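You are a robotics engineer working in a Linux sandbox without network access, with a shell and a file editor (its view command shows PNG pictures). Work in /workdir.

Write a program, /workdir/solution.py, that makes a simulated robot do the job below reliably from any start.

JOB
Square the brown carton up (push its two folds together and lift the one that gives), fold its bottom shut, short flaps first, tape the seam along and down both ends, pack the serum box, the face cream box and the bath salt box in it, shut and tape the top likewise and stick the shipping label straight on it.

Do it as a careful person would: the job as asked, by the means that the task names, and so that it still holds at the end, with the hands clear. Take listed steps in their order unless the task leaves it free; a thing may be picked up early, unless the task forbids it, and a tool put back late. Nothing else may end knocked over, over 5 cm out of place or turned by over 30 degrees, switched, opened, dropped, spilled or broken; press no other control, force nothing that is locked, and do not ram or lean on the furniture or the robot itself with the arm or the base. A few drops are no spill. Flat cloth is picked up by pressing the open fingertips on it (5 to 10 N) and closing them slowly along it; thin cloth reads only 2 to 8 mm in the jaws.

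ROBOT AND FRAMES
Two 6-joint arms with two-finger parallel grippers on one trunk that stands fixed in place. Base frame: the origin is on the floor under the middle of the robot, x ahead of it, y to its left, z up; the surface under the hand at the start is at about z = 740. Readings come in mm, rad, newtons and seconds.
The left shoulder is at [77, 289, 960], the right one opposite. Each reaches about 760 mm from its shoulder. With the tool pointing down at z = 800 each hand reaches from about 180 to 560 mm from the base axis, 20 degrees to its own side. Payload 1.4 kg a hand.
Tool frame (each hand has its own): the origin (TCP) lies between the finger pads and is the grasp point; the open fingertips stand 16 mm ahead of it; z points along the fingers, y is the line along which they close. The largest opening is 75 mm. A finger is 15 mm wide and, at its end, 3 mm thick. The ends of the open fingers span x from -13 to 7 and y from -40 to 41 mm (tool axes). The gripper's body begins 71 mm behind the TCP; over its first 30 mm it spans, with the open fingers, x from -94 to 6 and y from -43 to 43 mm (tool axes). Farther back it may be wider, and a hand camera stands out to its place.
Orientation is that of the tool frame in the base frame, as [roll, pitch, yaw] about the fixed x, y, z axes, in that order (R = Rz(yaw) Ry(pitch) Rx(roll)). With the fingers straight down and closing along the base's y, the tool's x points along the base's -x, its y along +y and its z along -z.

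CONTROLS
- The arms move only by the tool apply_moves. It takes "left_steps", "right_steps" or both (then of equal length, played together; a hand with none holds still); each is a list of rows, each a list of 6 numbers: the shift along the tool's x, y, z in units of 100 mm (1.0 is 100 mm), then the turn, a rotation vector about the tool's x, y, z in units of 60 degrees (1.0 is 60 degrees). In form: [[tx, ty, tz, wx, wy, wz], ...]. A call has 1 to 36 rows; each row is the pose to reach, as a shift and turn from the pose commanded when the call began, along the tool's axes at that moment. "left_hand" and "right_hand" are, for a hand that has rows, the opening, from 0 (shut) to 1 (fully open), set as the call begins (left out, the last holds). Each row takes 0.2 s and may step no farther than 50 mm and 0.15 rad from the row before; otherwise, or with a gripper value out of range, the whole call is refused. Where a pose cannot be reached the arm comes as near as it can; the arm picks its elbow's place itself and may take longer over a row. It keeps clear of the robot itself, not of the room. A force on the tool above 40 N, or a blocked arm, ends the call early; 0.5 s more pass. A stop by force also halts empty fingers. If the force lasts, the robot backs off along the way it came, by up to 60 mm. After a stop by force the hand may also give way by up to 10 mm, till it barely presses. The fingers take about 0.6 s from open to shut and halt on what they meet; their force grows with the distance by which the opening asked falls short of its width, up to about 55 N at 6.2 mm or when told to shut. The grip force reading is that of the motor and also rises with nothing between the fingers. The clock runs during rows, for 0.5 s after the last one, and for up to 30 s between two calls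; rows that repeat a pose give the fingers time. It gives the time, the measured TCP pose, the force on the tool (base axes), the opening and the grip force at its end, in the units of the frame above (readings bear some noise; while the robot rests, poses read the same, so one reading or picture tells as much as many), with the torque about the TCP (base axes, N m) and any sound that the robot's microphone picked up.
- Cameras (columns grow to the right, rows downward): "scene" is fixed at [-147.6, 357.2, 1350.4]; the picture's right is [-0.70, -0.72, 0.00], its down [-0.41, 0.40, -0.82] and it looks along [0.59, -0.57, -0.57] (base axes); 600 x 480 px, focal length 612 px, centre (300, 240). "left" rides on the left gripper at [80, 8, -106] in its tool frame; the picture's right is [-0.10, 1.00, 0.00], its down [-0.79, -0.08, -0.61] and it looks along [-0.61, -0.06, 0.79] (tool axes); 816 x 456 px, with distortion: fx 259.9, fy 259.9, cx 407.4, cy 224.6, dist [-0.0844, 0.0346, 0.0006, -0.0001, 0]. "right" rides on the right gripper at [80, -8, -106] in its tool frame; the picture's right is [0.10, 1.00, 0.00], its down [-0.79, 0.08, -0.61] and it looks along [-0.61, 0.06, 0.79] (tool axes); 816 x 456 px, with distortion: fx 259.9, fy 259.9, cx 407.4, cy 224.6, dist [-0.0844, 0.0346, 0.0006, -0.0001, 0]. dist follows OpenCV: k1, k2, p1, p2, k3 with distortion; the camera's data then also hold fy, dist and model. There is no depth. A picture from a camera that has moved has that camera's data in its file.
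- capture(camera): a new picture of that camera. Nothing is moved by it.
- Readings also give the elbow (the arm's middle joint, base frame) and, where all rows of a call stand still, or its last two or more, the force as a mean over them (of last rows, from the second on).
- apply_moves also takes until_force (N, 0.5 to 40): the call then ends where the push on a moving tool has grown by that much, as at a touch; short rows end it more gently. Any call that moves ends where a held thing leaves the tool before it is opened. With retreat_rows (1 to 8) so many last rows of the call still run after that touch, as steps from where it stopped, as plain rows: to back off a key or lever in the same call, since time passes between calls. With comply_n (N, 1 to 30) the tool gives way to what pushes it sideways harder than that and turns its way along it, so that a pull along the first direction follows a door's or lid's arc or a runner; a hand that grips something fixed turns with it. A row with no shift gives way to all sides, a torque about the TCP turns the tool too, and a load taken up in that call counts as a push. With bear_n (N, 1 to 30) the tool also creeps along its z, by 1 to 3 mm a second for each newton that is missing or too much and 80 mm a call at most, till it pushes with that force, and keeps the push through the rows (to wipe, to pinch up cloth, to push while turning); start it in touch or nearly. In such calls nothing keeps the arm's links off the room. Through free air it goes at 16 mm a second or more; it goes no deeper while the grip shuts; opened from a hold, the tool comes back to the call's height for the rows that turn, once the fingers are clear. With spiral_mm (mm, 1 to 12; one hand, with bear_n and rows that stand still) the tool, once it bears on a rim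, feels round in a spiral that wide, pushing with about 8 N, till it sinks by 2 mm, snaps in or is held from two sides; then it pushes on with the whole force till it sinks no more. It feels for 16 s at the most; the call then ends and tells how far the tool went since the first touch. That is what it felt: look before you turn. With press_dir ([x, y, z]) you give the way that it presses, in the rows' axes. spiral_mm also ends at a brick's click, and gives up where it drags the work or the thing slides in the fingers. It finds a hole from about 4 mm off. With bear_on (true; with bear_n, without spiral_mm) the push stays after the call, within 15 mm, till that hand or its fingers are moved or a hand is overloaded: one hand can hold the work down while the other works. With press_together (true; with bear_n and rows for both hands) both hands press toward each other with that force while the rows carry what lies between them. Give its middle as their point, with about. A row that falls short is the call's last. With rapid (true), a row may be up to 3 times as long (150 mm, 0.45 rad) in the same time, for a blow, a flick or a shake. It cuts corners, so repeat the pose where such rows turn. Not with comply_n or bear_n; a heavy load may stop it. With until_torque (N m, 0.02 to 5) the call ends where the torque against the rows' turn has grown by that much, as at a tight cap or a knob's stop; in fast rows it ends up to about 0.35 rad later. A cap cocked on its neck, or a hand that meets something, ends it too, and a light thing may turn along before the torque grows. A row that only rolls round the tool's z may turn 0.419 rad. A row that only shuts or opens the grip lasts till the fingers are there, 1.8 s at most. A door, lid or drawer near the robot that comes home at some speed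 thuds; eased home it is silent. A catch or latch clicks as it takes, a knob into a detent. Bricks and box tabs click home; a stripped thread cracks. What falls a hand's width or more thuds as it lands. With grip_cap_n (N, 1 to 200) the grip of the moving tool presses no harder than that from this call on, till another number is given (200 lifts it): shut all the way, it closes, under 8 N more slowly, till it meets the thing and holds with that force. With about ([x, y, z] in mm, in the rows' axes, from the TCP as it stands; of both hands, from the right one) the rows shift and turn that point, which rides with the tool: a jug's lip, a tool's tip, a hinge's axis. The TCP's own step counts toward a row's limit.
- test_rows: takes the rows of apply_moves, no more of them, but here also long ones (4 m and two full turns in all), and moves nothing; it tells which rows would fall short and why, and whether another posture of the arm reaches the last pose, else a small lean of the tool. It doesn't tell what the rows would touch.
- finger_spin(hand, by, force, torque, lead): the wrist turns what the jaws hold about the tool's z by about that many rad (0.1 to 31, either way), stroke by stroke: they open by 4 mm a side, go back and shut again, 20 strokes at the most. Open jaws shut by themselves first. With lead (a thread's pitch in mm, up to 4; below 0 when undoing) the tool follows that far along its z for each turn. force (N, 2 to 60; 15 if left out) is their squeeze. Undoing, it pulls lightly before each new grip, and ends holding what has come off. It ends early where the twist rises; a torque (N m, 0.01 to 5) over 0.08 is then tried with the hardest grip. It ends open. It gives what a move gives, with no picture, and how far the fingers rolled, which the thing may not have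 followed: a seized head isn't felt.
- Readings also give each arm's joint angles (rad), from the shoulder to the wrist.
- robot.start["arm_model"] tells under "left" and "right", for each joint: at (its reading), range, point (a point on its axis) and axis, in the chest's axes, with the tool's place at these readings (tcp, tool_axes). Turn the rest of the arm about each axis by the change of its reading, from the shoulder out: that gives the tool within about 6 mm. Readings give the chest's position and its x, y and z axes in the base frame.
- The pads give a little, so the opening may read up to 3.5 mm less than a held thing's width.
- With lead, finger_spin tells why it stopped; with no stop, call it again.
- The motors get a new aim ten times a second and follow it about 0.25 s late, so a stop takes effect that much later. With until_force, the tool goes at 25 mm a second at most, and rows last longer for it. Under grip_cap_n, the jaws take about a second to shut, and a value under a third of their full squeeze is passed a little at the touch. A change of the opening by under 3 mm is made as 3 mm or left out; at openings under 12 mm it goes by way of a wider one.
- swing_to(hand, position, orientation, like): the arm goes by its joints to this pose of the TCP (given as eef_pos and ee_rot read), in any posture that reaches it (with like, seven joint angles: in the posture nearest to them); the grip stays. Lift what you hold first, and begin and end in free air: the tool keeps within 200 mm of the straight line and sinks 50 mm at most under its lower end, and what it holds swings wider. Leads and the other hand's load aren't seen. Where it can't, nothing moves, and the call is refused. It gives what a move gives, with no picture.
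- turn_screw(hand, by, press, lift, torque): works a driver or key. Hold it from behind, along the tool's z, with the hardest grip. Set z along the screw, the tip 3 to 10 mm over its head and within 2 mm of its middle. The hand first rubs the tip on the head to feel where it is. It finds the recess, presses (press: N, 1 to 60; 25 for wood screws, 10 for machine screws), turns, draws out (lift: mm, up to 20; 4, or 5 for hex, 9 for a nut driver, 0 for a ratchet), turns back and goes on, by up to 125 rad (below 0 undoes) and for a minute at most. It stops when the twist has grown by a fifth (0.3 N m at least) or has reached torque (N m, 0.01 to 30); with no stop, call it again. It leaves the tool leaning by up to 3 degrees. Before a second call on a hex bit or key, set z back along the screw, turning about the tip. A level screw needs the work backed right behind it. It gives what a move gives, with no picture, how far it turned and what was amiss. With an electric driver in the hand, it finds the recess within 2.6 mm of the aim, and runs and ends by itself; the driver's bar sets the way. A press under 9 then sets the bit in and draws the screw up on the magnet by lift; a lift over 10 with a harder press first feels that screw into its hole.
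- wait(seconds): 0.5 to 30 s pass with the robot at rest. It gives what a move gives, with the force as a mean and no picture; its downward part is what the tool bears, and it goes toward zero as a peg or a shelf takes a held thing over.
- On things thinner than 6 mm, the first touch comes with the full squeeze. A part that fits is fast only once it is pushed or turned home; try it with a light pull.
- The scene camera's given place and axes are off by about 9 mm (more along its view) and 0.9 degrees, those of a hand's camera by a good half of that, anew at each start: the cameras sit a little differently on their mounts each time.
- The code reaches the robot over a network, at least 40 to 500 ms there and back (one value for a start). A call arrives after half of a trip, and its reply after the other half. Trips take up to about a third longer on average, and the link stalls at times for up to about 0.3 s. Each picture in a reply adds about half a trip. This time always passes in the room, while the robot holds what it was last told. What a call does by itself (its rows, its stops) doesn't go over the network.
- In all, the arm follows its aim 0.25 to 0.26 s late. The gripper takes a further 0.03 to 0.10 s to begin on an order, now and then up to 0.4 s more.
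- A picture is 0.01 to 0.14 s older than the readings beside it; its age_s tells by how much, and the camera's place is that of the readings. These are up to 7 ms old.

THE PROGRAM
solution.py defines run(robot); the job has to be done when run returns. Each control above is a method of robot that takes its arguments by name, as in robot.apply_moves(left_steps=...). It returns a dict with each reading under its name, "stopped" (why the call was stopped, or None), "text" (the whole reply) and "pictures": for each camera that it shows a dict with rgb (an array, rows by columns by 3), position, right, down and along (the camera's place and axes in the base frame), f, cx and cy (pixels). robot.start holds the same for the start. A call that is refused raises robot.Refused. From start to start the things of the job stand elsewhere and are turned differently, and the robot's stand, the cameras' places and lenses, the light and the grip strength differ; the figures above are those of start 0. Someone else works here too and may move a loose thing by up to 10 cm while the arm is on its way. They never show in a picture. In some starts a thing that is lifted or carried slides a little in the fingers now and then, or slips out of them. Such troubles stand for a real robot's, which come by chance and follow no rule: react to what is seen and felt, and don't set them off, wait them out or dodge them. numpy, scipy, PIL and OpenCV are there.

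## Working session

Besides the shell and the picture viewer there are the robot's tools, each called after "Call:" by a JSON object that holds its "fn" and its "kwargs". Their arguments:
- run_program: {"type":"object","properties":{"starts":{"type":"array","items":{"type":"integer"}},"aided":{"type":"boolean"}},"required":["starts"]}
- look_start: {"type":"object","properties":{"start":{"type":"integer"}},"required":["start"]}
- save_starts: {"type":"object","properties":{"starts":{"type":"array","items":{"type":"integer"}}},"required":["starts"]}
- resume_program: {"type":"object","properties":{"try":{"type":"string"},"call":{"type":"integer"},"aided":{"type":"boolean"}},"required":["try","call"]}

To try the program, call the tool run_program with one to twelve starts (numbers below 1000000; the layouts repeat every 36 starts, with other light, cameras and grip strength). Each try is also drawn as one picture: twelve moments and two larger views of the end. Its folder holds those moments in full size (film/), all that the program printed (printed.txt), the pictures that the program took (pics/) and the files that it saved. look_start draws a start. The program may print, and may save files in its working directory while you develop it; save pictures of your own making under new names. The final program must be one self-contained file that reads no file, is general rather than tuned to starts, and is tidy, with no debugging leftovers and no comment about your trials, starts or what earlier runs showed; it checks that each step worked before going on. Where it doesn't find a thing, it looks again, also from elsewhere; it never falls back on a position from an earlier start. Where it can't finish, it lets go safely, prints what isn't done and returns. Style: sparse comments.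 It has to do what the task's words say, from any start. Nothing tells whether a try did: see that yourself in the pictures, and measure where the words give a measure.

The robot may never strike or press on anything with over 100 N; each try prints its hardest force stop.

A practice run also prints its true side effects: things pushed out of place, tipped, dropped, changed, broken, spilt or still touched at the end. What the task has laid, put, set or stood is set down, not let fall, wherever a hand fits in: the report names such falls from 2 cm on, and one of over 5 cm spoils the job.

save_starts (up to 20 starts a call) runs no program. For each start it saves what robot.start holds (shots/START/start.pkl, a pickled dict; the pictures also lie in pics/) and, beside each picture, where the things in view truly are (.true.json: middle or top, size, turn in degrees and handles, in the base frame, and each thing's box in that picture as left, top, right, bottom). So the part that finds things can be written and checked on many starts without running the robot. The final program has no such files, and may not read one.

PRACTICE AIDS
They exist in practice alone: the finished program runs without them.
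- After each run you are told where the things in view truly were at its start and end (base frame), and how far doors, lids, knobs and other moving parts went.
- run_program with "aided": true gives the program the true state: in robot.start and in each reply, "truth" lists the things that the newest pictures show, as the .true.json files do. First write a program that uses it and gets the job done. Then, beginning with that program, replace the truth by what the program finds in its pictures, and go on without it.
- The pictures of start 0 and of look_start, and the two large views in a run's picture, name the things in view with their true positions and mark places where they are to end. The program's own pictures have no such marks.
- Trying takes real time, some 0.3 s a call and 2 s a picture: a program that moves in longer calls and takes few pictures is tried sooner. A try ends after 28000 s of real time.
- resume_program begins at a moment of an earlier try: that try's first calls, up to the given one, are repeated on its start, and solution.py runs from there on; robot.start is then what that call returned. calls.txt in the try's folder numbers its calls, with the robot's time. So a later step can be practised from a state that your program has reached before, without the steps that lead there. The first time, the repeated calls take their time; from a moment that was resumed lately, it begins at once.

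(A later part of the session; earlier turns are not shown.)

View /workdir/w/a.png

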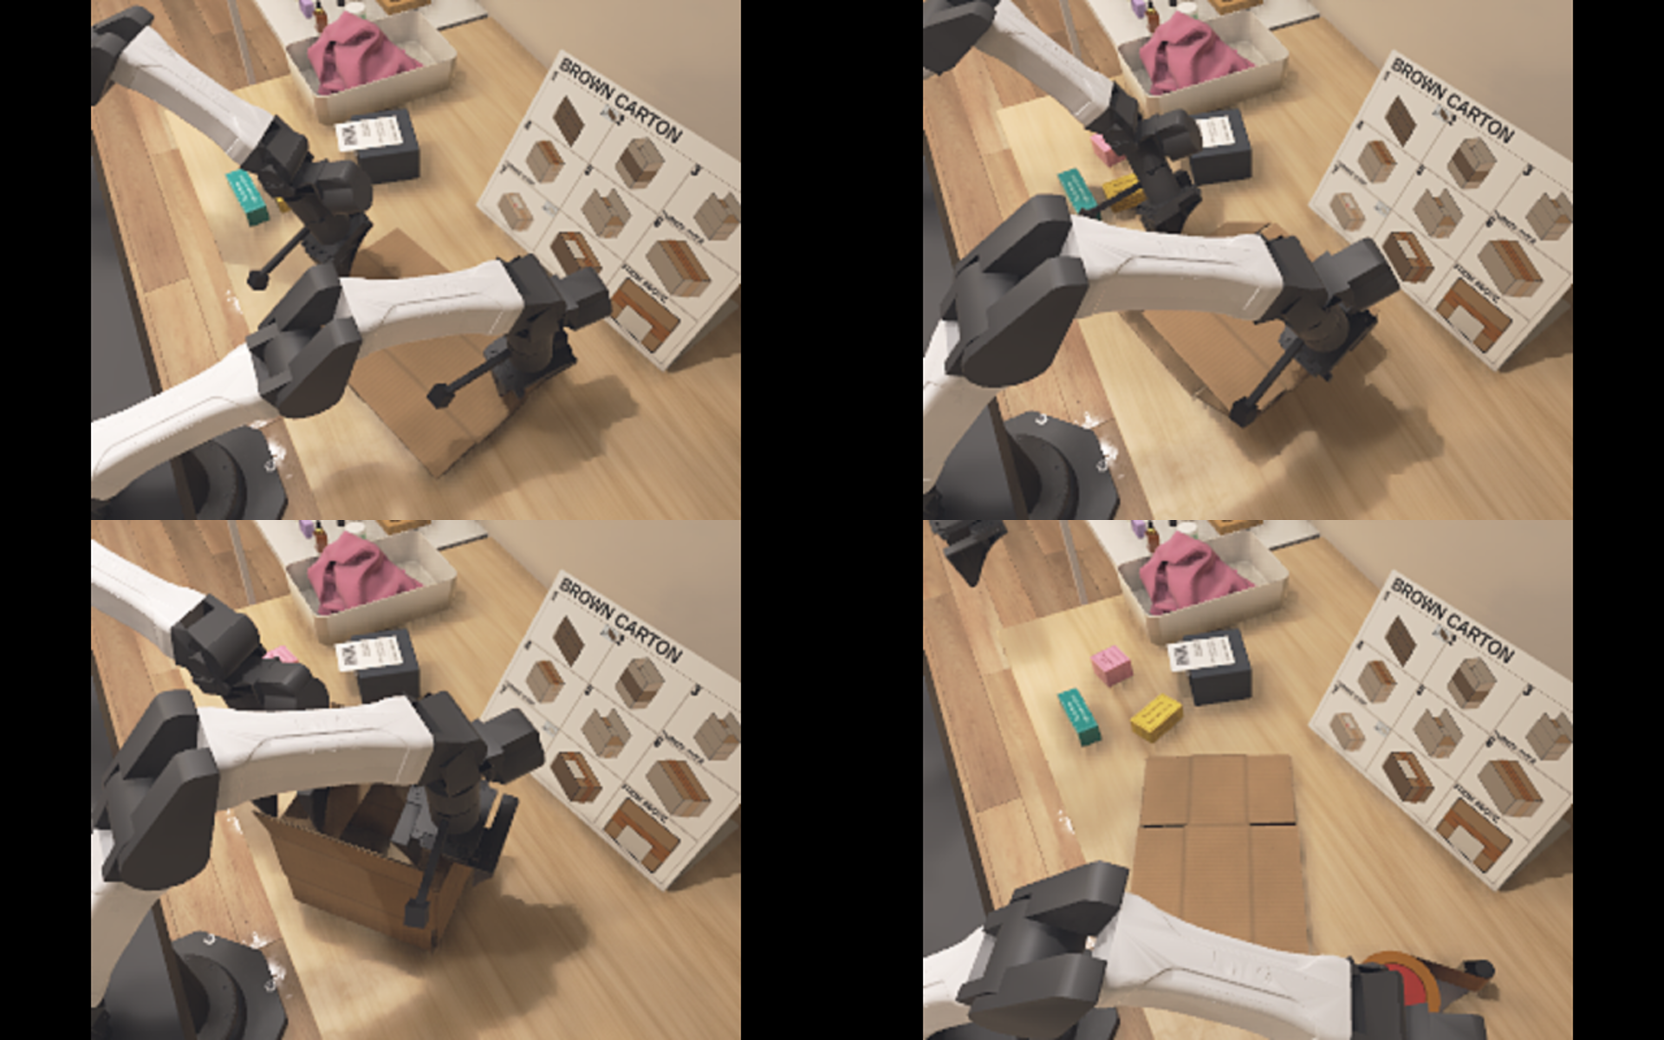

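```bash
cd /workdir; cat lib/h_square.py lib/f_turn.py lib/i_label.py
```

```text
from g_pack import *


# ---------------------------------------------------------------- squaring the carton up

FLAT_BALLS = ground_balls(-110, 260, -126, 126)
RISING_ANGLES = np.array([0.0, 30, 60, 99])
# The fold's angle and the push on it, along and down. Past upright, only the push down keeps the carton from sliding.
CREASING = np.array([[80, 3.2, 1.5], [90, 2.8, 4], [99, 1.9, 7.5], [108, 1, 7], [117, 0.3, 6.5], [126, 0, 6], [136, 0, 6.5]])
OVER = np.array([14.0, 0, 56])


def backing_poses():
    """The left fingertips on the table at the near fold, in the flat carton's frame."""
    tilt, pitch, twist = grid_of((32, 40), (0, 12), (-15, 0, 15)).T
    R = rot(Z, twist) @ rot(X, pitch) @ rot(Y, -tilt) @ frame(-Z, -Y)
    return touching(np.array([[-134.0, 0, 35], [-112, 0, 0]]), Z, R[:, None]), -0.01 * (tilt + pitch + np.abs(twist))


FOLD_TURNS = grid_of((0, 12, 24, 34), (-12, 0, 12))
AT_FOLD = (rot(Z, FOLD_TURNS[:, 1]) @ rot(X, FOLD_TURNS[:, 0]))[:, None] @ frame(-Z, -Y)


def lifting_poses(angles):
    """The shut right fingertips at the far fold as it rises."""
    a = np.radians(angles)
    tips = np.c_[112 + 150 * np.cos(a) + np.interp(angles, [0, 15], [0, 3]), 0 * a, np.maximum(150 * np.sin(a) - 2.5, 2)]
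    return touching(tips, Z, np.broadcast_to(AT_FOLD, (len(AT_FOLD), len(a), 3, 3)))


def straddling_poses(angles):
    """The open right hand astride that fold, one finger behind it and one on top."""
    a, R = np.radians(angles), rot(Y, 18) @ AT_FOLD
    behind = np.c_[114 + 150 * np.cos(a) - 23 / np.tan(np.maximum(a, 1.25)), 0 * a, 150 * np.sin(a) - 19]
    outer = np.sign(R[..., :1, 1]) * R[..., 1]
    return touching(behind - 37.5 * outer, Z, np.broadcast_to(R, (len(R), len(a), 3, 3)))


def between(a, b, steps):
    """Places of the flat carton on its way from a to each of b, turning about its middle."""
    a, b = (np.r_["-1", p[..., :2] + 75 * heading(p[..., 2])[..., :2], p[..., 2:]] for p in (a, b))
    P = a + np.linspace(0, 1, steps)[:, None] * (b - a)[..., None, :]
    return P - 75 * heading(P[..., 2])


class Squarer(Packer):
    def square_ways(self, places, *but):
        ways = []
        rising = np.concatenate([lifting_poses(RISING_ANGLES), shifted(straddling_poses(np.array([26.0, 80, 136])), np.outer([1, 0, 0], OVER))], 1)
        for arm, (local, bonus) in ((self.left, backing_poses()), (self.right, (rising, -0.01 * np.abs(FOLD_TURNS).sum(1)))):
            T = (placed(places)[..., None, None, :, :] @ local).reshape(-1, local.shape[1], 4, 4)
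            w = Ways(arm, T, 0.0, len(T))
            w.bonus, w.size = bonus[w.index % len(local)], len(local)
            ways.append(w.clear("room", self.things("flat carton", *but), 20, slice(2)))
        return ways

    def flat_margins(self, P, *but):
        """How well the carton can be squared up at each of these places."""
        support = np.minimum(P[:, 0] - 85, np.minimum(P[:, 0] - 135 * heading(P[:, 2])[:, 0], P[:, 0] + 200 * heading(P[:, 2])[:, 0]) - 10)
        room = clearance(moved_balls(placed(P), ground_balls(-175, 100, -126, 126, 55)), self.things("flat carton", *but))
        return np.min([w.by_group(len(P), w.size) for w in self.square_ways(P, *but)] + [1 + (support - self.edge) / 30, room / 15], 0)

    def tip_margin(self, p, *but):
        return self.tip_ways(p, ON_FLAPS, "flat carton", *but).margin() + 0.2

    def flat_place(self):
        """The best place for squaring the carton up and tipping it, and its margin."""
        now, best = self.places["flat carton"], np.array([480.0, -240, -82])
        for steps in (grid_of(range(-50, 51, 25), range(-125, 151, 25), range(-16, 17, 8)), grid_of(*[range(-16, 17, 8)] * 2, range(-6, 7, 3))):
            P = np.r_[[now], best + steps]
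            path = moved_balls(placed(between(now, P, 5)), FLAT_BALLS)
            gaps = clearance(path, self.things(*MOVABLE))
            margin = np.minimum(self.flat_margins(P, *SIZES), 1 + np.min(gaps - np.minimum(gaps[:, :1], 20), 1) / 18)
            in_the_way = sum(clearance(path, [outline(name, self.places[name])]).min(1) < 10 for name in SIZES)
            in_the_way += sum(np.linalg.norm(P[:, :2] - 170 * heading(P[:, 2])[:, :2] - self.places[name][:2], axis=1) < 105 for name in SIZES)
            cost = 0.03 * in_the_way + np.linalg.norm((P - now) * [1, 1, 2], axis=1) / 2000 + np.abs(P[:, 2] + 75) / 400
            cost[0] -= 0.15
            short = np.argsort(cost - np.minimum(margin, 1.05))[:40]
            margin[short] = np.minimum(margin[short], [self.tip_margin(p, *SIZES) for p in P[short]])
            i = short[np.argmin((cost - np.minimum(margin, 1.05))[short])]
            best = P[i]
        trace('flat', now, best, margin[i])  #D
        return best, margin[i]

    def drag_ways(self, hand, path, spots):
        points = [(placed(path) @ np.r_[u, v, 11, 1])[:, :3] for u, v in spots]
        w = Ways(self.arms[hand], np.concatenate([fingertip_paths(p, np.tile(Z, (len(p), 1)), facing=0.6) for p in points]))
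        w.bonus -= 0.8 * w.T[:, 0, 2, 2]
        return w.clear("room", self.things("flat carton"), 20).slope([outline("flat carton", p) for p in path], range(len(path)), 0.1)

    def drag(self, goal):
        """Slides the flat carton under the fingertips: with both hands, which turns it too, or else with the right."""
        now = self.places["flat carton"]
        path = between(now, goal, 4)
        ways = [self.drag_ways("left", path, [(-75, -25), (-75, 25), (-30, 0)]), self.drag_ways("right", path, [(225, 0), (170, 0)])]
        if min(w.margin() for w in ways) > 0.35:
            paths = dict(zip(HANDS, best_pair(*ways, (0, -1))))
        else:
            path = between(now, path[-1] + 75 * (heading(goal[2]) - heading(now[2])) + (now - goal) * Z, 4)
            paths = dict(right=self.drag_ways("right", path, [(75, 0)]).best())
        above = {"left": resting_pose("left"), **{h: shifted(T[0], 45 * Z) for h, T in paths.items()}}
        self.approach("flat carton", lambda: self.travel(self.around(), dict.fromkeys(paths, 0), **above), list(paths), 25)
        self.go(mm=12, rows=3, **{h: [T[0], (T[0], -6 * Z)] for h, T in paths.items()})
        pull = {h: 3 * unit(T[-1][:3, 3] - T[0][:3, 3] + 1e-3) for h, T in paths.items()}
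        self.go(mm=14, hold=2, **{h: [(K, pull[h] - 6 * Z) for K in T[1:-1]] + [(T[-1], -6 * Z)] for h, T in paths.items()})
        self.show('dragged')  #D
        for _ in range(3):
            behind = {h: (put(T[-1], TIP) - put(self.arms[h].at, TIP)) * [1, 1, 0] for h, T in paths.items()}
            if max(map(np.linalg.norm, behind.values())) < 7:
                break
            self.go(rows=3, hold=1, **{h: (shifted(self.arms[h].goal, 0.8 * d), -6 * Z) for h, d in behind.items()})
            self.show('further')  #D
        self.places["flat carton"] = path[-1]
        self.go(rows=2, **{h: [self.arms[h].at, shifted(T[-1], 45 * Z)] for h, T in paths.items()})

    def arrange(self):
        """Makes room: the gun and the boxes go aside, and the flat carton to where both hands reach its folds."""
        self.leftmost = max(self.places[name][1] for name in SIZES)
        self.gun_home = self.places["gun"]
        self.move_gun(self.parking())
        self.choose_stand()
        (goal, margin), now = self.flat_place(), self.places["flat carton"]
        zone = lambda p, middle, half: (placed(p) @ pose([*middle, 0]), np.array([*half, 60.0]))
        zones = [zone(goal, (-160, 0), (88, 95)), zone(goal, (50, 0), (225, 140)), zone(self.stand, (0, 0), (150, 115)),
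                 zone(self.lying_place(*MOVABLE), (0, -32), (150, 130))]
        self.clear_away(zones + [zone(p, (75, 0), (193, 134)) for p in between(now, goal, 5)[1:]])

        def fits(least):
            p = self.places["flat carton"]
            return np.linalg.norm((p - goal) * [1, 1, 2]) < 9 or min(self.flat_margins(p[None])[0], self.tip_margin(p)) > least

        self.persist(lambda: self.drag(goal), lambda: self.locate("flat carton"), lambda: fits(min(0.7, 0.6 * margin)), 4, lambda: fits(0))

    def crack(self, back, lifted, u):
        """Pushes the folds together in short shoves, ever harder, until the far one gives and rises along its arc."""
        fold = pose(self.right.at[:3, 3], lifted(0)[:3, :3])
        slip = (fold[:3, 3] - lifted(0)[:3, 3]) @ u * u
        backing = lambda force: (back, force * u - (4 + force / 8) * Z)
        shove = lambda force, lift: (shifted(fold, lift * Z), (0.5 + force * lift / 370) * Z - force * u)
        width = apart(self.left.at, self.right.at)[0]
        self.go(rows=2, left=[backing(8), backing(13)], right=[shove(8, 8), shove(13, 18)])
        for peak, rows in ((30, 2), (32, 3), (34, 3)):
            steps = [(0.75 * peak, 22), *[(peak, lift) for lift in np.linspace(27, 33, rows)], (12, 38)]
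            self.go(mm=20, left=[backing(force) for force, _ in steps] + [backing(7), backing(7)],
                    right=[shove(*step) for step in steps] + [(shifted(lifted(a), slip), self.raising(a, u, 7)) for a in (24, 40)])
            narrower = width - apart(self.left.at, self.right.at)[0]
            self.show(f'shove {peak} {narrower:.0f}')  #D
            if narrower > 48:
                raise Failed("the fingers slip off the fold")
            if narrower > 16:
                return slip
            self.go(rows=3, left=backing(13), right=shove(13, 18))
        self.go(rows=2, left=[backing(5)], right=[shove(5, 0), fold])
        raise Failed("the folds do not give")

    @staticmethod
    def raising(angle, u, force):
        return -force * unit(u * (220 + 150 * np.cos(np.radians(angle))) + 150 * np.sin(np.radians(angle)) * Z)

    def square(self):
        """Pushes the two folds together, lifts the far one and takes it past upright, since the creases spring back."""
        flat = self.carton is None
        place, first = (self.places["flat carton"], 0.0) if flat else (self.carton.state[:3], 90 - self.carton.shear)
        F, u = placed(place), heading(place[2])
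        left, right = self.square_ways(place[None])
        above, back = left.best()
        right.best()
        lifted, astride = (lambda angle, poses=poses: F @ poses(np.array([angle], float))[right.index[0], 0] for poses in (lifting_poses, straddling_poses))
        over = lambda: shifted(astride(max(first - 10, 12)), spun(F, OVER))
        near = dict(left=above, right=shifted(lifted(0), 24 * u + 35 * Z) if flat else over())
        go = lambda: self.travel(self.around(), dict(left=0, right=0 if flat else 75), **near)
        self.approach("flat carton", go, HANDS, 7) if flat else self.approach_carton(go, HANDS)
        self.go(mm=14, left=shifted(back, 8 * Z - 22 * u), right=shifted(near["right"], -27 * flat * Z))
        self.go(mm=4, left=[shifted(back, -22 * u), (shifted(back, -22 * u), -4 * Z)], right=shifted(near["right"], -35 * flat * Z))
        if flat:
            self.go(rows=4, hold=1, left=(back, 4 * u - 5 * Z), right=(lifted(0), -5 * u))
            self.show('touch')  #D
            back = pose(self.left.at[:3, 3], back[:3, :3])
            F, first = shifted(F, self.crack(back, lifted, u)), 36.0
            self.carton = Lying(np.r_[F[:2, 3], place[2]], ON_FLAPS)
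            del self.places["flat carton"]
            self.go(left=(back, 2 * u - 4 * Z), right=[(lifted(a), self.raising(a, u, 3)) for a in (55, 70, 85, 99)] +
                    [shifted(lifted(a), 6 * u) for a in (85, 70, 55, 42)] + [shifted(lifted(first), 25 * u), over()])
        self.go(rows=2, grips=dict(right=75), left=(back, 2 * u - 4 * Z), right=[over(), shifted(over(), -OVER[2] * Z)])
        self.show('astride')  #D
        keys = [(astride(angle), -along * u - down * Z) for angle, along, down in CREASING]
        self.go(mm=20, right=[(astride(a), self.raising(a, u, 2.5)) for a in np.arange(max(first - 8, 14), 75, 12)] + [k for k in keys[:3]])
        self.show('99')  #D
        self.go(left=[shifted(back, 10 * Z - 10 * u), shifted(back, 70 * Z - 55 * u), shifted(back, 150 * Z - 130 * u)])
        self.go(mm=14, right=keys[3:-1])
        self.go(mm=5, hold=1, right=keys[-1])
        self.show('136')  #D
        self.call("wait", seconds=self.creasing)
        self.creasing += 8
        self.go(mm=20, right=[(T, 0.6 * force) for T, force in keys[-2:2:-1]] + [astride(97), shifted(astride(92), 20 * u + 55 * Z)])

    def track_squared(self):
        c = self.carton
        if c is None:
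            return self.locate("flat carton")
        views = self.sight(corners(*c.bulk()[0], 25))
        self.carton, share, _ = self.likeliest(views, [c, *c.variants()], 80, 15)
        if share < 0.4:
            self.places["flat carton"], self.carton = c.state[:3], None
            if not self.spot("flat carton", views, 130, 30):
                self.carton = Lying(self.places.pop("flat carton"), ON_FLAPS)
                self.track()

    def square_up(self):
        self.arrange()
        self.creasing = 9.0
        self.persist(self.square, self.track_squared, lambda: self.carton and self.carton.shear < 4)
        self.stand_up()
from d_tape import *


# ---------------------------------------------------------------- turning and shifting the carton

MOVABLE = ("flat carton", *SIZES)
CORNERS = np.array([[x, y, z] for x in (-113.5, 113.5) for y in (-78.5, 78.5) for z in (-54, 126)])
# Places of the standing carton at which both arms can fold and tape it, the handiest first.
STANDS = np.array([[470, -218, -48], [465, -238, -49], [458, -258, -51], [450, -278, -53.0]])


def rolled(yaw, roll):
    """The carton's axes; at a roll of 90 it stands bottom up, at 180 it lies open to the robot."""
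    return rot(heading(yaw), -roll) @ np.column_stack([heading(yaw), -Z, heading(yaw + 90)])


def resting(corners, R):
    return TABLE - (corners @ R.T)[:, 2].min()


def ground_balls(u0, u1, v0, v1, up=10.0):
    """Small spheres along the outline of a rectangle."""
    P = pieces(rectangle(u0, u1, v0, v1, up))[0]
    return np.c_[P, np.full(len(P), 5.0)]


class Turner(Taper):
    def choose_stand(self):
        gap = clearance(moved_balls(placed(STANDS), ground_balls(-114, 114, -79, 79)), self.things(*MOVABLE))
        self.stand = STANDS[np.argmax(np.minimum(gap, 50) - 3 * np.arange(len(STANDS)))]
        trace('stand', self.stand, gap)  #D

    def tip_ways(self, place, rim, *but):
        """The hand's way from the upper flap of the lying carton: through the air, and then about the carton's foot."""
        grid = grid_of((8, 16, 24, 34), range(-45, 46, 15), (1, -1), (-15, 0, 15))
        first, skew, flip, aside = grid[grid[:, 1] * grid[:, 2] >= -15].T
        foot = np.array([0, -78.5, TABLE + 50 - rim])
        start, end = (np.r_[(p[:2] + (rolled(p[2], roll) @ foot)[:2]), p[2]] for p, roll in ((place, 180), (self.stand, 270)))
        keys = []
        for roll, bend, share, lift in ((0, 0, 0, 0), (0, 0.7 * first, 0, 0), (first + 2, 0, 0.1, 22), (38 + first / 4, 0, 0.6, 32), (58, 0, 0.9, 26),
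                                        (75, 0, 1, 12), (82, -4, 1, -1), (90, -10, 1, -1)):
            x, y, yaw = start + (end - start) * share
            K, D, H = (rolled(yaw, 180 + a + 0 * first) for a in (roll, roll + bend, np.maximum(roll + bend, first)))
            R = rot(H[:, :, 1], skew) @ frame(-H[:, :, 2], -flip[:, None] * H[:, :, 0])
            T = pose([x, y, TABLE + lift] + K @ ([0, 76.75, 50.5] - foot) + 58 * D[:, :, 2] + aside[:, None] * K[:, :, 0], R)
            keys += [T] if keys else [T @ pose([0, 0, -55]), T]
        w = Ways(self.right, np.stack(keys, 1), 40)
        w.bonus -= (0.015 * first + 0.005 * np.abs(skew) + 0.005 * np.abs(aside))[w.index]
        return w.clear("room", self.room(*but), 25)

    def tip_up(self):
        """Takes the lying carton by its upper flap and stands it up, that flap on top."""
        c = self.carton
        T = self.tip_ways(c.state[:3], c.rim).best()
        self.approach_carton(lambda: self.reach("right", T[0], 46), ["right"])
        self.go(mm=15, right=T[1])
        self.grip("right", 30, 1, rows=3, right=T[1:3])
        self.show('gripped')  #D
        self.go(mm=16, rad=0.08, hold=1, right=[(K, f * Z) for K, f in zip(T[3:], (1.5, 1.5, 1.5, 1.5, 0, -3))])
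        self.show('stands')  #D
        self.carton = Carton(self.stand, c.rim)
        self.ungrip("right", 40, 3, right=T[-1])
        self.go(mm=20, right=T[-1] @ pose([0, 0, -65]))

    def lying_place(self, *but):
        """Where the carton can be laid down and taken up again."""
        P = grid_of(np.arange(max(self.edge + 135, 440), 545, 20), np.arange(-300, -110, 30), (-90, -78, -65))
        margin = np.minimum(clearance(moved_balls(placed(P), ground_balls(-125, 125, -140, 75)), self.things(*but)) / 30, 1.2)
        cost = np.linalg.norm(P - self.stand, axis=1) / 500
        for i in np.flatnonzero(margin > 0.5 * margin.max()):
            margin[i] = min(margin[i], self.tip_ways(P[i], ON_BOTTOM, *but).margin())
        trace('lying', P[np.argmax(margin - cost)], margin[np.argmax(margin - cost)])  #D
        return P[np.argmax(margin - cost)]

    def lay_over(self, place, squeeze=5.0):
        """Pinches both end walls and rolls the carton away from the robot onto its side."""
        c, pivot, yaw = self.carton, np.array([0.0, 50.0, 6.0]), place[2]
        end = place[:2] + (rolled(yaw, 180) @ pivot)[:2]
        stages = [(c.centre + (rolled(c.yaw, 90) @ pivot)[:2], c.yaw, 90, 0)]
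        stages += [(end + s * heading(yaw + 90)[:2], yaw, roll, push)
                   for roll, s, push in ((90, -105, 0), (108, -105, 0.3), (128, -58, 1), (150, 8, 1), (165, 12, 0.3), (180, 0, 0.3))]
        P = np.array([np.r_[p, resting(CORNERS - pivot, rolled(y, roll))] for p, y, roll, _ in stages])
        yaws, rolls, push = np.array([s[1:] for s in stages], float).T
        walls = [box(p + rolled(y, r) @ ([0, 0, 36] - pivot), rolled(y, r), [113.5, 85, 95]) for p, y, r in zip(P, yaws, rolls)]
        along = np.interp(rolls, [90, 140, 180], [-0.6, 0.4, 0])
        turns = np.array([rot(Z, k * (yaws - yaw)) @ rot(heading(yaw), -a * along) for k in (1, 0.6) for a in (0, 20, 40)])
        paths, out = {}, {h: -SIDE[h] * heading(yaws) for h in HANDS}
        for h, n in out.items():
            w = Ways(self.arms[h], fingertip_paths(P + 113.5 * n, n, turns, 0.2))
            w.margins["corner"] = np.abs(dot(w.T[..., :3, 1], n)).min(1) / 0.4
            w.bonus += 0.6 * rotvec(w.T[:, 1, :3, :3] @ np.swapaxes(w.T[:, 3, :3, :3], 1, 2)) @ heading(yaw)
            paths[h] = w.slope(walls, range(len(P))).clear("room", self.room(), 20).best()
        near = {h: shifted(T[0], 30 * out[h][0]) for h, T in paths.items()}
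        self.approach_carton(lambda: self.travel(self.around(), dict.fromkeys(HANDS, 0), **near), HANDS)
        self.go(mm=12, **{h: shifted(T[0], 3 * out[h][0]) for h, T in paths.items()})
        keys = {h: [(T, -squeeze * n - p * Z) for T, n, p in zip(paths[h], out[h], push)] for h in HANDS}
        self.go(rows=4, hold=1, **{h: k[0] for h, k in keys.items()})
        self.show('pinch')  #D
        self.carton = Lying(place, ON_BOTTOM)
        self.go(mm=16, hold=1, **{h: k[1:] for h, k in keys.items()})
        self.show('lying')  #D
        self.go(rows=3, **{h: [T[-1], shifted(T[-1], 30 * out[h][-1] + 10 * Z)] for h, T in paths.items()})

    def stand_up(self):
        lying = self.carton
        self.persist(self.tip_up, lambda: self.track(lying), lambda: not isinstance(self.carton, Lying))

    def turn_over(self):
        standing, place = self.carton, self.lying_place()
        self.persist(lambda: self.lay_over(place), lambda: self.track(standing), lambda: isinstance(self.carton, Lying))
        self.stand_up()
from h_square import *


# ---------------------------------------------------------------- the label

# The fingers' way as (ahead, up): off the feeder from the label's free end, and down onto the flap from the carton's middle.
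PEEL = np.array([(0, 1), (-10, 21), (-40, 51), (-100, 71)], float)
LAY = np.array([(-42, 97), (-42, 60), (-52, 37), (-57, 22), (-85, 18), (-120, 42)], float)
LABEL_BESIDE = 37.0
LABEL_GRASPS = grid_of((22, 16), (-45, -30, -15, 0, 15, 30, 45), (1, -1))


class Labeller(Squarer):
    def label_poses(self, start, way, keys):
        pitch, twist, flip = LABEL_GRASPS.T
        side = np.cross(Z, way)
        R = frame(rot(side, pitch) @ way, flip[:, None] * side) @ rot(Y, twist)
        return pose(start + keys[:, :1] * way + keys[:, 1:] * Z, R[:, None])

    def peel_poses(self):
        p = self.places["label"]
        T = self.label_poses(put(placed(p), [-59, 0, 76]), heading(p[2]), PEEL)
        return np.concatenate([T[:, :1] @ pose([0, 0, -50]), T], 1)

    def lay_label(self):
        """Peels the label off its feeder and lays it along the far flap, its hanging end first."""
        c = self.carton
        lay = self.label_poses(c.point(0, LABEL_BESIDE), c.u, LAY)
        w = Ways(self.left, np.concatenate([self.peel_poses(), lay], 1), 26)
        w.bonus = np.abs(LABEL_GRASPS[w.index]) @ [0.03, -0.008, 0]
        w.clear("room", TOP + c.bulk(), 12, slice(5)).clear("things", self.things("label"), 12, slice(5)).best()
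        lay, peel = lay[w.index[0]], lambda: self.peel_poses()[w.index[0]]
        self.approach("label", lambda: self.reach("left", peel()[0], 26), ["left"], 16)
        self.go(mm=12, hold=1, left=[peel()[0], peel()[1]])
        self.grip("left", 200, 3)
        self.show('label pinched')  #D
        self.go(mm=8, left=list(peel()[2:]))
        self.left.hold(np.array([[x, 0, z, 30.0] for x in (-20, 20) for z in (50, 100)]))
        try:
            self.go(left=shifted(self.left.goal, 50 * Z))
            self.travel(self.around(), left=lay[0])
            self.go(mm=8, hold=1, left=list(lay[1:4]))
            self.show('label down')  #D
        finally:
            self.left.release()
        self.go(grips=dict(left=14), hold=2)
        self.go(mm=8, left=list(lay[4:]))

    def find_label(self):
        """The label's place on the carton, if it lies there."""
        c, shape = self.carton, label_shape(ON_BOTTOM - TABLE + 2, 0.0)
        views = self.sight(corners(*c.bulk()[0], 0), rise=70)
        plain = [v.filtered("plain") for v in views]
        p, score = search(plain, shape, np.r_[c.point(0, LABEL_BESIDE)[:2], c.yaw], 70, 45, 1)[0]
        p, share, _ = fit(plain, shape.model, p, shape.spread)
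        trace('label on carton', (p[:2] - c.centre) @ np.c_[c.u, c.v][:2], p[2] - c.yaw, share, score)  #D
        self.label_place = p if share > 0.3 and score > 0.5 else None

    def press_label(self):
        points = put(placed(self.label_place, ON_BOTTOM + 2), [[x, 0, 0] for x in (42, 0, -42)])
        ways = [Ways(arm, fingertip_paths(points, np.tile(Z, (3, 1)), facing=0.7)) for arm in self.arms.values()]
        for w in ways:
            w.bonus = -w.T[:, 0, 2, 2]
            w.slope([self.carton.bulk()[0]] * 3, range(3)).clear("room", self.room(), 25)
        w = max(ways, key=lambda w: w.score()[0])
        hand, keys = w.arm.hand, w.best()
        self.reach(hand, shifted(keys[0], 30 * Z), 0)
        for T in keys:
            self.go(mm=12, rows=2, **{hand: [shifted(T, 18 * Z), T, (T, -7 * Z), (T, -7 * Z), T, shifted(T, 18 * Z)]})

    def label(self):
        def review():
            self.find_label()
            if self.label_place is None:
                self.locate("label")

        self.label_place = None
        self.persist(self.lay_label, review, lambda: self.label_place is not None, 3)
        self.persist(self.press_label, self.find_label)
```

```bash
cd /workdir; sed -n 128,146p runs/092_start3/log.txt | cut -c1-220; echo; sed -n 1,33p runs/092_start7/log.txt | cut -c1-220; echo; sed -n 28,58p runs/092_start30/log.txt | cut -c1-220; echo;  sed -n 203,216p runs/092_start9/log.txt | cut -c1-250; sed -n 264,275p runs/092_start9/log.txt | cut -c1-250
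```

```text
[213] t=519.6 real=1665 cpu=63    ===== turning it upright
    lying [460.0, -210.0, -65.0] 1.2
    way left l:reac1.9,trun1.2,corn1.3,slop1.6,room4.1
    way right r:reac1.3,trun10.2,corn1.3,slop1.0,room3.2
[216] confirm [-3, -4, -2] 0.42 97 true [-3, 1, 0]
[218] t=529.1 pinch | l p=[347,-167,869] e=[1,0,0]/0 W=[3,-3,0] o=0.0 | r p=[523,-346,861] e=[0,3,-4]/0 W=[-5,2,1] o=0.0
[219] t=534.9 lying | l p=[411,-103,888] e=[7,-9,11]/3 W=[0,0,0] o=0.0 | r p=[498,-312,913] e=[-2,20,34]/7 W=[0,1,-6] o=0.0
    way left l:reac1.3,trun13.2,othe4.3,room5.7
    way right r:reac1.6,trun2.9,othe3.1,room2.9
[223] t=539.8 track Lying [424, -273, -79, -1, -2, 0, 1, -2] err [0, 2, 0, 1, -2, 0, 0, -3] 0.43 100 2
    way right r:reac0.9,trun-0.3,room4.0
    RETRY the hand cannot get there
    way left l:reac2.3,trun13.2,othe2.8,room5.7
    way right r:reac1.9,trun9.4,othe2.2,room5.7
[229] t=548.2 track Lying [425, -276, -80, -2, 0, 1, 5, -1] err [1, -1, 0, 0, 0, 1, 4, -1] 0.51 138 1
    way right r:reac0.9,trun-0.2,room4.0
    RETRY the hand cannot get there
    way left l:reac2.3,trun13.2,othe2.7,room5.7
    way right r:reac1.9,trun9.6,othe2.2,room5.7

[0] t=0 real=0 cpu=1    ===== finding the things
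    side 34 -899.0
    gauge [-1, -1] -0.6 edge 340.0
    flat carton [528, -249, -72] [0.2, -1.1, 0.0] [0.67, 796.0, 0.4]
    gun [531, -621, -10] [0.3, 1.0, -0.2] [0.55, 303.0, 1.33]
    label [646, 39, 29] [-0.1, 0.1, 0.7] [0.75, 265.0, 1.31]
    serum box [405, 56, 71] [-0.3, -0.1, -0.1] [0.59, 278.0, 1.11]
    bath salt box [491, 27, -80] [-0.4, -0.1, -0.1] [0.75, 285.0, 1.36]
    face cream box [519, 180, -19] [0.5, 1.3, 0.3] [0.81, 198.0, 1.29]
[28] t=32.6 real=144 cpu=32    ===== squaring the carton up
    parking [415.0, -700.6, 20.0] 1.2
    way right r:reac1.2,trun13.2,room4.1
[30] spot gun 50 [539, -621, -8] err [9, 1, 1] [0.64, 39.0, 0.34]
[32] t=69.9 gun gripped | l p=[300,380,980] e=[0,0,0]/0 W=[0,0,0] o=75.0 | r p=[484,-633,763] e=[2,-3,1]/1 W=[0,0,0] o=21.7
[39] spot gun 50 [413, -702, 19] err [12, 0, 1] [0.72, 35.0, 0.33]
    stand [470.0, -218.0, -48.0] [147.1, 163.3, 179.6, 188.4]
    flat [528.2, -248.7, -71.5] [521.0, -248.0, -74.0] 1.0
    lying [475.0, -210.0, -65.0] 1.2
    way left l:reac2.1,trun13.2,room1.2,pick1.2
    restow bath salt box left [490.0, 60.0, 270.0]
[41] spot bath salt box 50 [493, 26, -79] err [1, -1, 0] [0.81, 18.0, 0.91]
[43] t=89.8 grip | l p=[495,22,770] e=[2,-4,1]/1 W=[0,0,0] o=49.6 | r p=[300,-380,980] e=[0,0,0]/0 W=[0,0,0] o=45.9
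[47] t=94.1 down | l p=[488,61,769] e=[-2,1,0]/1 W=[0,0,-2] o=49.6 | r p=[300,-380,980] e=[0,0,0]/0 W=[0,0,0] o=45.9
    way left l:reac3.2,trun12.8,room2.3
    way right r:reac-0.3,trun13.2,room2.9
    RETRY the hand cannot get there
    way left l:reac2.9,trun13.2,othe4.6,room5.7
    way right r:reac1.6,trun9.7,othe4.2,room5.7
[55] spot flat carton 130 [526, -250, -70] err [-2, -2, 1] [0.55, 144.0, 0.38]
    way left l:reac1.4,trun12.8,room2.9
    way right r:reac-0.8,trun13.2,room3.0
    RETRY the hand cannot get there
    way left l:reac2.8,trun13.2,othe3.2,room5.7

    way left l:reac2.3,trun13.2,othe6.7,room5.7
    way right r:reac2.1,trun8.4,othe1.7,room5.7
[59] spot flat carton 130 [402, -67, -73] err [-3, -4, 1] [0.58, 136.0, 0.34]
    way left l:reac3.7,trun5.2,room3.4
    way right r:reac2.1,trun9.3,room4.7
[62] spot flat carton 50 [406, -67, -74] err [1, -5, 0] [0.65, 75.0, 0.14]
[65] t=120.2 touch | l p=[360,66,754] e=[-8,17,0]/4 W=[3,-11,-12] o=0.0 | r p=[467,-304,755] e=[-9,14,-4]/3 W=[-1,2,1] o=0.0
[67] t=124.7 shove 30 24 | l p=[361,66,755] e=[0,1,1]/1 W=[2,-7,-5] o=0.0 | r p=[460,-268,848] e=[-2,4,-3]/1 W=[-2,6,-1] o=0.0
[69] t=131.0 astride | l p=[361,67,754] e=[0,2,0]/1 W=[0,-2,-4] o=0.0 | r p=[462,-269,816] e=[1,-2,1]/1 W=[0,0,0] o=75.1
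[70] t=134.0 99 | l p=[360,67,754] e=[0,2,0]/1 W=[0,-2,-4] o=0.0 | r p=[415,-114,898] e=[1,-1,0]/0 W=[-1,2,-8] o=75.1
[73] t=139.8 136 | l p=[322,191,905] e=[-1,1,1]/0 W=[0,-1,-1] o=0.0 | r p=[394,-57,855] e=[-1,-6,1]/1 W=[0,1,-8] o=75.1
    way left l:reac1.4,trun5.2,othe9.5,room2.9
    way right r:reac2.8,trun10.2,othe6.0,room5.7
[78] t=155.7 track Lying [400, -56, -76, 0, 0, 0, -8, 0] err [3, 0, 0, 1, 0, 0, -8, 0] 0.48 165 1
    way right r:reac0.8,trun0.8,room4.6
[80] confirm [-4, -7, 0] 0.62 48 true [-3, 0, 0]
[82] t=165.5 gripped | l p=[299,378,982] e=[-1,-2,2]/0 W=[0,0,-1] o=0.0 | r p=[306,-79,929] e=[6,3,11]/5 W=[-3,-2,-2] o=3.3
[83] t=173.5 stands | l p=[299,379,982] e=[-1,-1,2]/0 W=[0,0,-2] o=0.0 | r p=[518,-168,1024] e=[-1,5,50]/5 W=[12,-6,-13] o=4.8
    way left l:reac2.2,trun13.2,othe2.7,room5.7
    way right r:reac1.9,trun13.2,othe2.0,room5.7
    TRUE lying True
[88] t=181.5 track Carton [464, -122, -63, 1, 0, 9, 1, -12] err [-2, 138, 8, 0, 1, 10, 1, -6] 0.11 147 6
    way left l:reac2.2,trun13.2,othe2.8,room5.7
    way right r:reac1.3,trun13.2,othe1.6,room5.7
    TRUE lying True
[91] t=186.7 track Carton [332, -217, -90, 13, -5, 2, -24, 7] err [-141, 6, -37, 11, -4, 2, -24, 13] 0.12 183 6
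    way left l:reac1.9,trun13.2,othe6.2,room5.7
    way right r:reac2.5,trun12.2,othe5.1,room4.6
    TRUE lying True
[94] t=197.1 track Carton [335, -81, -91, 0, 110, 107, 19, 106] err [-59, 155, -8, 4, 111, 107, 19, 112] 0.07 426 6
squaring the carton up failed: the carton is not to be seen

[331] t=772.4 real=2506 cpu=81    ===== folding its top shut
    pair 109 l:reac2.0,trun6.2,flap1.9,room1.8 r:reac1.5,trun13.2,flap1.1,room2.1
[334] confirm [-1, -1, 0] 0.32 120 true [-2, 2, 1]
    way left l:reac1.6,trun13.2,othe4.8,room5.5
    way right r:reac1.8,trun6.8,othe3.1,room2.9
[337] t=787.4 track Carton [477, -216, -46, -3, -13, -2, -12, -14] err [2, 0, 0, 0, 1, -1, 0, -2] 0.65 128 1
[339] t=799.2 in | l p=[388,-155,811] e=[2,-2,-3]/1 W=[-1,1,-1] o=75.0 | r p=[520,-325,818] e=[-4,0,3]/1 W=[1,0,-3] o=75.0
[340] t=801.8 pinched | l p=[385,-153,809] e=[0,0,-4]/1 W=[-1,1,-1] o=18.2 | r p=[522,-327,814] e=[-3,-3,-2]/1 W=[1,0,-2] o=15.3
   # 341  left hand out of reach, approached as far as the arm can: row 1 (row 1: the arm can't take that pose from this posture; short by 0.0 mm and 0.052 rad)
    RETRY a pose is out of reach
    way left l:reac1.8,trun13.2,othe5.2,room4.7
    way right r:reac1.8,trun6.7,othe3.1,room2.8
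[350] t=817.5 track Carton [474, -221, -50, -3, 91, 89, -11, -14] err [5, -3, 0, -1, -2, -2, 2, -2] 0.63 173 1
    way left l:reac1.0,trun1.1,flap1.3,room2.6
[425] t=995.9 real=3308 cpu=94    ===== sticking the label on
    way left l:reac1.4,trun5.4,room2.4,thin14.2
[427] spot label 50 [551, 113, 38] err [-56, -27, 3] [0.48, 16.0, 0.24]
    way left l:reac1.7,trun13.2,othe7.4,room5.1
    way right r:reac1.7,trun9.8,othe1.4,room1.7
   # 428  right hand out of reach, approached as far as the arm can: row 15 (row 15: the arm would meet the other arm; short by 27.0 mm and 0.122 rad)
    RETRY a pose is out of reach
   # 433  left hand out of reach, approached as far as the arm can: row 1 (row 1: the arm would meet the other arm; short by 4.0 mm and 0.0 rad)
    way left l:reac2.0,trun7.9,othe1.7,room4.0
    way right r:reac2.5,trun13.2,othe1.7,room5.7
    label on carton [3.3, -57.2] 0.1 0.3 0.2
    way left l:reac1.8,trun13.1,othe7.2,room4.2
```

```bash
cd /workdir; grep -H -B2 "out of reach, app" runs/092_start{5,11,9}/log.txt | grep -v "way " | cut -c10-250; sed -n 275,305p runs/092_start9/log.txt | cut -c1-200
```

```text
start5/log.txt-[333] confirm [-4, 3, 0] 0.59 20 true [-3, 6, 0]
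start5/log.txt-[335] t=825.0 flap held | l p=[465,-77,901] e=[0,0,0]/0 W=[0,0,0] o=2.6 | r p=[300,-380,980] e=[0,0,0]/0 W=[0,0,0] o=0.0
start5/log.txt:   # 336  left hand out of reach, approached as far as the arm can: row 20 (row 20: the arm would meet the robot's body; short by 5.0 mm and 0.087 rad)

start5/log.txt-[358] confirm [-1, 2, 0] 0.53 34 true [-4, 3, 0]
start5/log.txt-[360] t=880.9 flap held | l p=[424,-106,891] e=[0,1,-1]/0 W=[0,0,0] o=2.6 | r p=[300,-380,981] e=[0,0,1]/0 W=[0,0,0] o=0.0
start5/log.txt:   # 361  left hand out of reach, approached as far as the arm can: row 11 (row 11: the arm would meet the robot's body; short by 6.0 mm and 0.105 rad)

start5/log.txt-[383] confirm [-2, -2, 0] 0.67 24 true [-5, 1, 0]
start5/log.txt-[385] t=933.5 flap held | l p=[427,-109,889] e=[1,1,-2]/0 W=[-1,1,0] o=2.6 | r p=[301,-380,981] e=[1,0,1]/0 W=[0,0,0] o=0.0
start5/log.txt:   # 386  left hand out of reach, approached as far as the arm can: row 10 (row 10: the arm would meet the robot's body; short by 4.0 mm and 0.07 rad)

start11/log.txt-[297] confirm [-2, 6, 0] 0.71 22 true [-2, -1, 0]
start11/log.txt-[299] t=685.3 flap held | l p=[462,-78,902] e=[-1,-1,-1]/0 W=[-1,1,0] o=2.5 | r p=[298,-381,977] e=[-2,-1,-3]/1 W=[0,0,2] o=0.0
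start11/log.txt:   # 300  left hand out of reach, approached as far as the arm can: row 19 (row 19: the arm would meet the robot's body; short by 4.0 mm and 0.07 rad)

start11/log.txt-[311] confirm [0, 8, 2] 0.77 37 true [-2, 0, 1]
start11/log.txt-[313] t=713.1 flap held | l p=[426,-111,891] e=[1,1,0]/0 W=[-1,0,0] o=2.5 | r p=[298,-379,981] e=[-2,1,1]/0 W=[0,0,-1] o=0.0
start11/log.txt:   # 314  left hand out of reach, approached as far as the arm can: row 10 (row 10: the arm would meet the robot's body; short by 3.0 mm and 0.07 rad)

start9/log.txt-[128] t=282.1 in | l p=[371,-162,894] e=[3,-2,7]/1 W=[0,0,-3] o=75.0 | r p=[513,-322,895] e=[1,0,4]/1 W=[0,-1,-3] o=75.0
start9/log.txt-[129] t=285.1 pinched | l p=[368,-160,891] e=[0,0,3]/1 W=[1,0,-3] o=15.9 | r p=[514,-321,888] e=[1,0,-3]/1 W=[0,0,-1] o=17.2
start9/log.txt:   # 130  left hand out of reach, approached as far as the arm can: row 1 (row 1: the arm can't take that pose from this posture; short by 0.0 mm and 0.052 rad)

start9/log.txt-[339] t=799.2 in | l p=[388,-155,811] e=[2,-2,-3]/1 W=[-1,1,-1] o=75.0 | r p=[520,-325,818] e=[-4,0,3]/1 W=[1,0,-3] o=75.0
start9/log.txt-[340] t=801.8 pinched | l p=[385,-153,809] e=[0,0,-4]/1 W=[-1,1,-1] o=18.2 | r p=[522,-327,814] e=[-3,-3,-2]/1 W=[1,0,-2] o=15.3
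start9/log.txt:   # 341  left hand out of reach, approached as far as the arm can: row 1 (row 1: the arm can't take that pose from this posture; short by 0.0 mm and 0.052 rad)

start9/log.txt-[355] t=828.6 track Carton [472, -222, -50, -1, 85, 89, -13, -12] err [3, -4, 0, 2, -8, -2, -1, 0] 0.5 172 1
start9/log.txt-[358] t=838.6 flap held | l p=[475,-81,900] e=[-1,0,-2]/0 W=[-1,1,0] o=2.5 | r p=[300,-381,979] e=[0,-1,-1]/0 W=[0,0,1] o=0.0
start9/log.txt:   # 359  left hand out of reach, approached as far as the arm can: row 20 (row 20: the arm would meet the robot's body; short by 3.0 mm and 0.07 rad)

start9/log.txt-[369] confirm [-3, -2, -3] 0.62 35 true [-3, 1, 1]
start9/log.txt-[371] t=866.7 flap held | l p=[437,-108,893] e=[2,0,0]/0 W=[-2,1,0] o=2.6 | r p=[300,-381,981] e=[0,-1,1]/1 W=[0,0,-1] o=0.0
start9/log.txt:   # 372  left hand out of reach, approached as far as the arm can: row 12 (row 12: the arm would meet the robot's body; short by 4.0 mm and 0.07 rad)

start9/log.txt:   # 428  right hand out of reach, approached as far as the arm can: row 15 (row 15: the arm would meet the other arm; short by 27.0 mm and 0.122 rad)
start9/log.txt-    RETRY a pose is out of reach
start9/log.txt:   # 433  left hand out of reach, approached as far as the arm can: row 1 (row 1: the arm would meet the other arm; short by 4.0 mm and 0.0 rad)

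start9/log.txt:   # 445  right hand out of reach, approached as far as the arm can: row 15 (row 15: the arm would meet the other arm; short by 23.0 mm and 0.105 rad)
start9/log.txt-    RETRY a pose is out of reach
start9/log.txt:   # 450  left hand out of reach, approached as far as the arm can: row 1 (row 1: the arm would meet the other arm; short by 6.0 mm and 0.0 rad)

start9/log.txt-[464] spot label 130 [611, 141, 35] err [5, 0, 0] [0.54, 40.0, 1.2]
start9/log.txt:   # 465  left hand out of reach, approached as far as the arm can: row 6 (row 6: the arm would meet the other arm; short by 4.0 mm and 0.0 rad) right hand out of reach, approached as far as the arm can: row 6 (row 6: the arm 
start9/log.txt-    RETRY a pose is out of reach
start9/log.txt:   # 470  right hand out of reach, approached as far as the arm can: row 1 (row 1: the arm would meet the other arm; short by 10.0 mm and 0.0 rad)
    way left l:reac1.8,trun13.1,othe7.2,room4.2
    way right r:reac1.5,trun13.2,othe2.4,room2.2
[442] spot label 130 [611, 143, 35] err [4, 3, 0] [0.57, 40.0, 1.11]
    way left l:reac1.4,trun5.4,room2.6,thin13.9
[444] spot label 50 [571, 113, 67] err [-36, -27, 32] [0.47, 16.0, 0.23]
    way left l:reac1.6,trun13.2,othe7.5,room5.1
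    way right r:reac1.7,trun10.1,othe1.4,room1.8
   # 445  right hand out of reach, approached as far as the arm can: row 15 (row 15: the arm would meet the other arm; short by 23.0 mm and 0.105 rad)
    RETRY a pose is out of reach
   # 450  left hand out of reach, approached as far as the arm can: row 1 (row 1: the arm would meet the other arm; short by 6.0 mm and 0.0 rad)
    way left l:reac2.0,trun7.9,othe1.7,room4.0
    way right r:reac2.5,trun13.2,othe1.7,room5.7
    label on carton [8.9, -56.8] 0.1 0.4 0.2
    way left l:reac1.9,trun13.2,othe7.3,room4.2
    way right r:reac1.4,trun13.2,othe1.2,room5.3
[459] spot label 130 [609, 143, 35] err [2, 3, 0] [0.68, 40.0, 1.2]
    way left l:reac1.4,trun5.4,room2.6,thin14.0
[461] spot label 50 [560, 126, 12] err [-47, -14, -23] [0.47, 18.0, 0.41]
    way left l:reac1.7,trun13.2,othe7.5,room5.1
    way right r:reac1.7,trun9.9,othe1.4,room1.8
[464] spot label 130 [611, 141, 35] err [5, 0, 0] [0.54, 40.0, 1.2]
   # 465  left hand out of reach, approached as far as the arm can: row 6 (row 6: the arm would meet the other arm; short by 4.0 mm and 0.0 rad) right hand out of reach, approached as far as the arm c
    RETRY a pose is out of reach
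   # 470  right hand out of reach, approached as far as the arm can: row 1 (row 1: the arm would meet the other arm; short by 10.0 mm and 0.0 rad)
    way left l:reac2.0,trun7.9,othe1.7,room4.0
    way right r:reac2.5,trun13.2,othe1.7,room5.7
    label on carton [8.5, -57.5] -0.2 0.3 0.2
    way left l:reac1.8,trun13.2,othe7.2,room4.2
    way right r:reac1.5,trun13.2,othe2.4,room2.2
[478] spot label 130 [611, 144, 35] err [4, 4, 0] [0.6, 40.0, 1.14]
sticking the label on failed: it did not work in several tries
```

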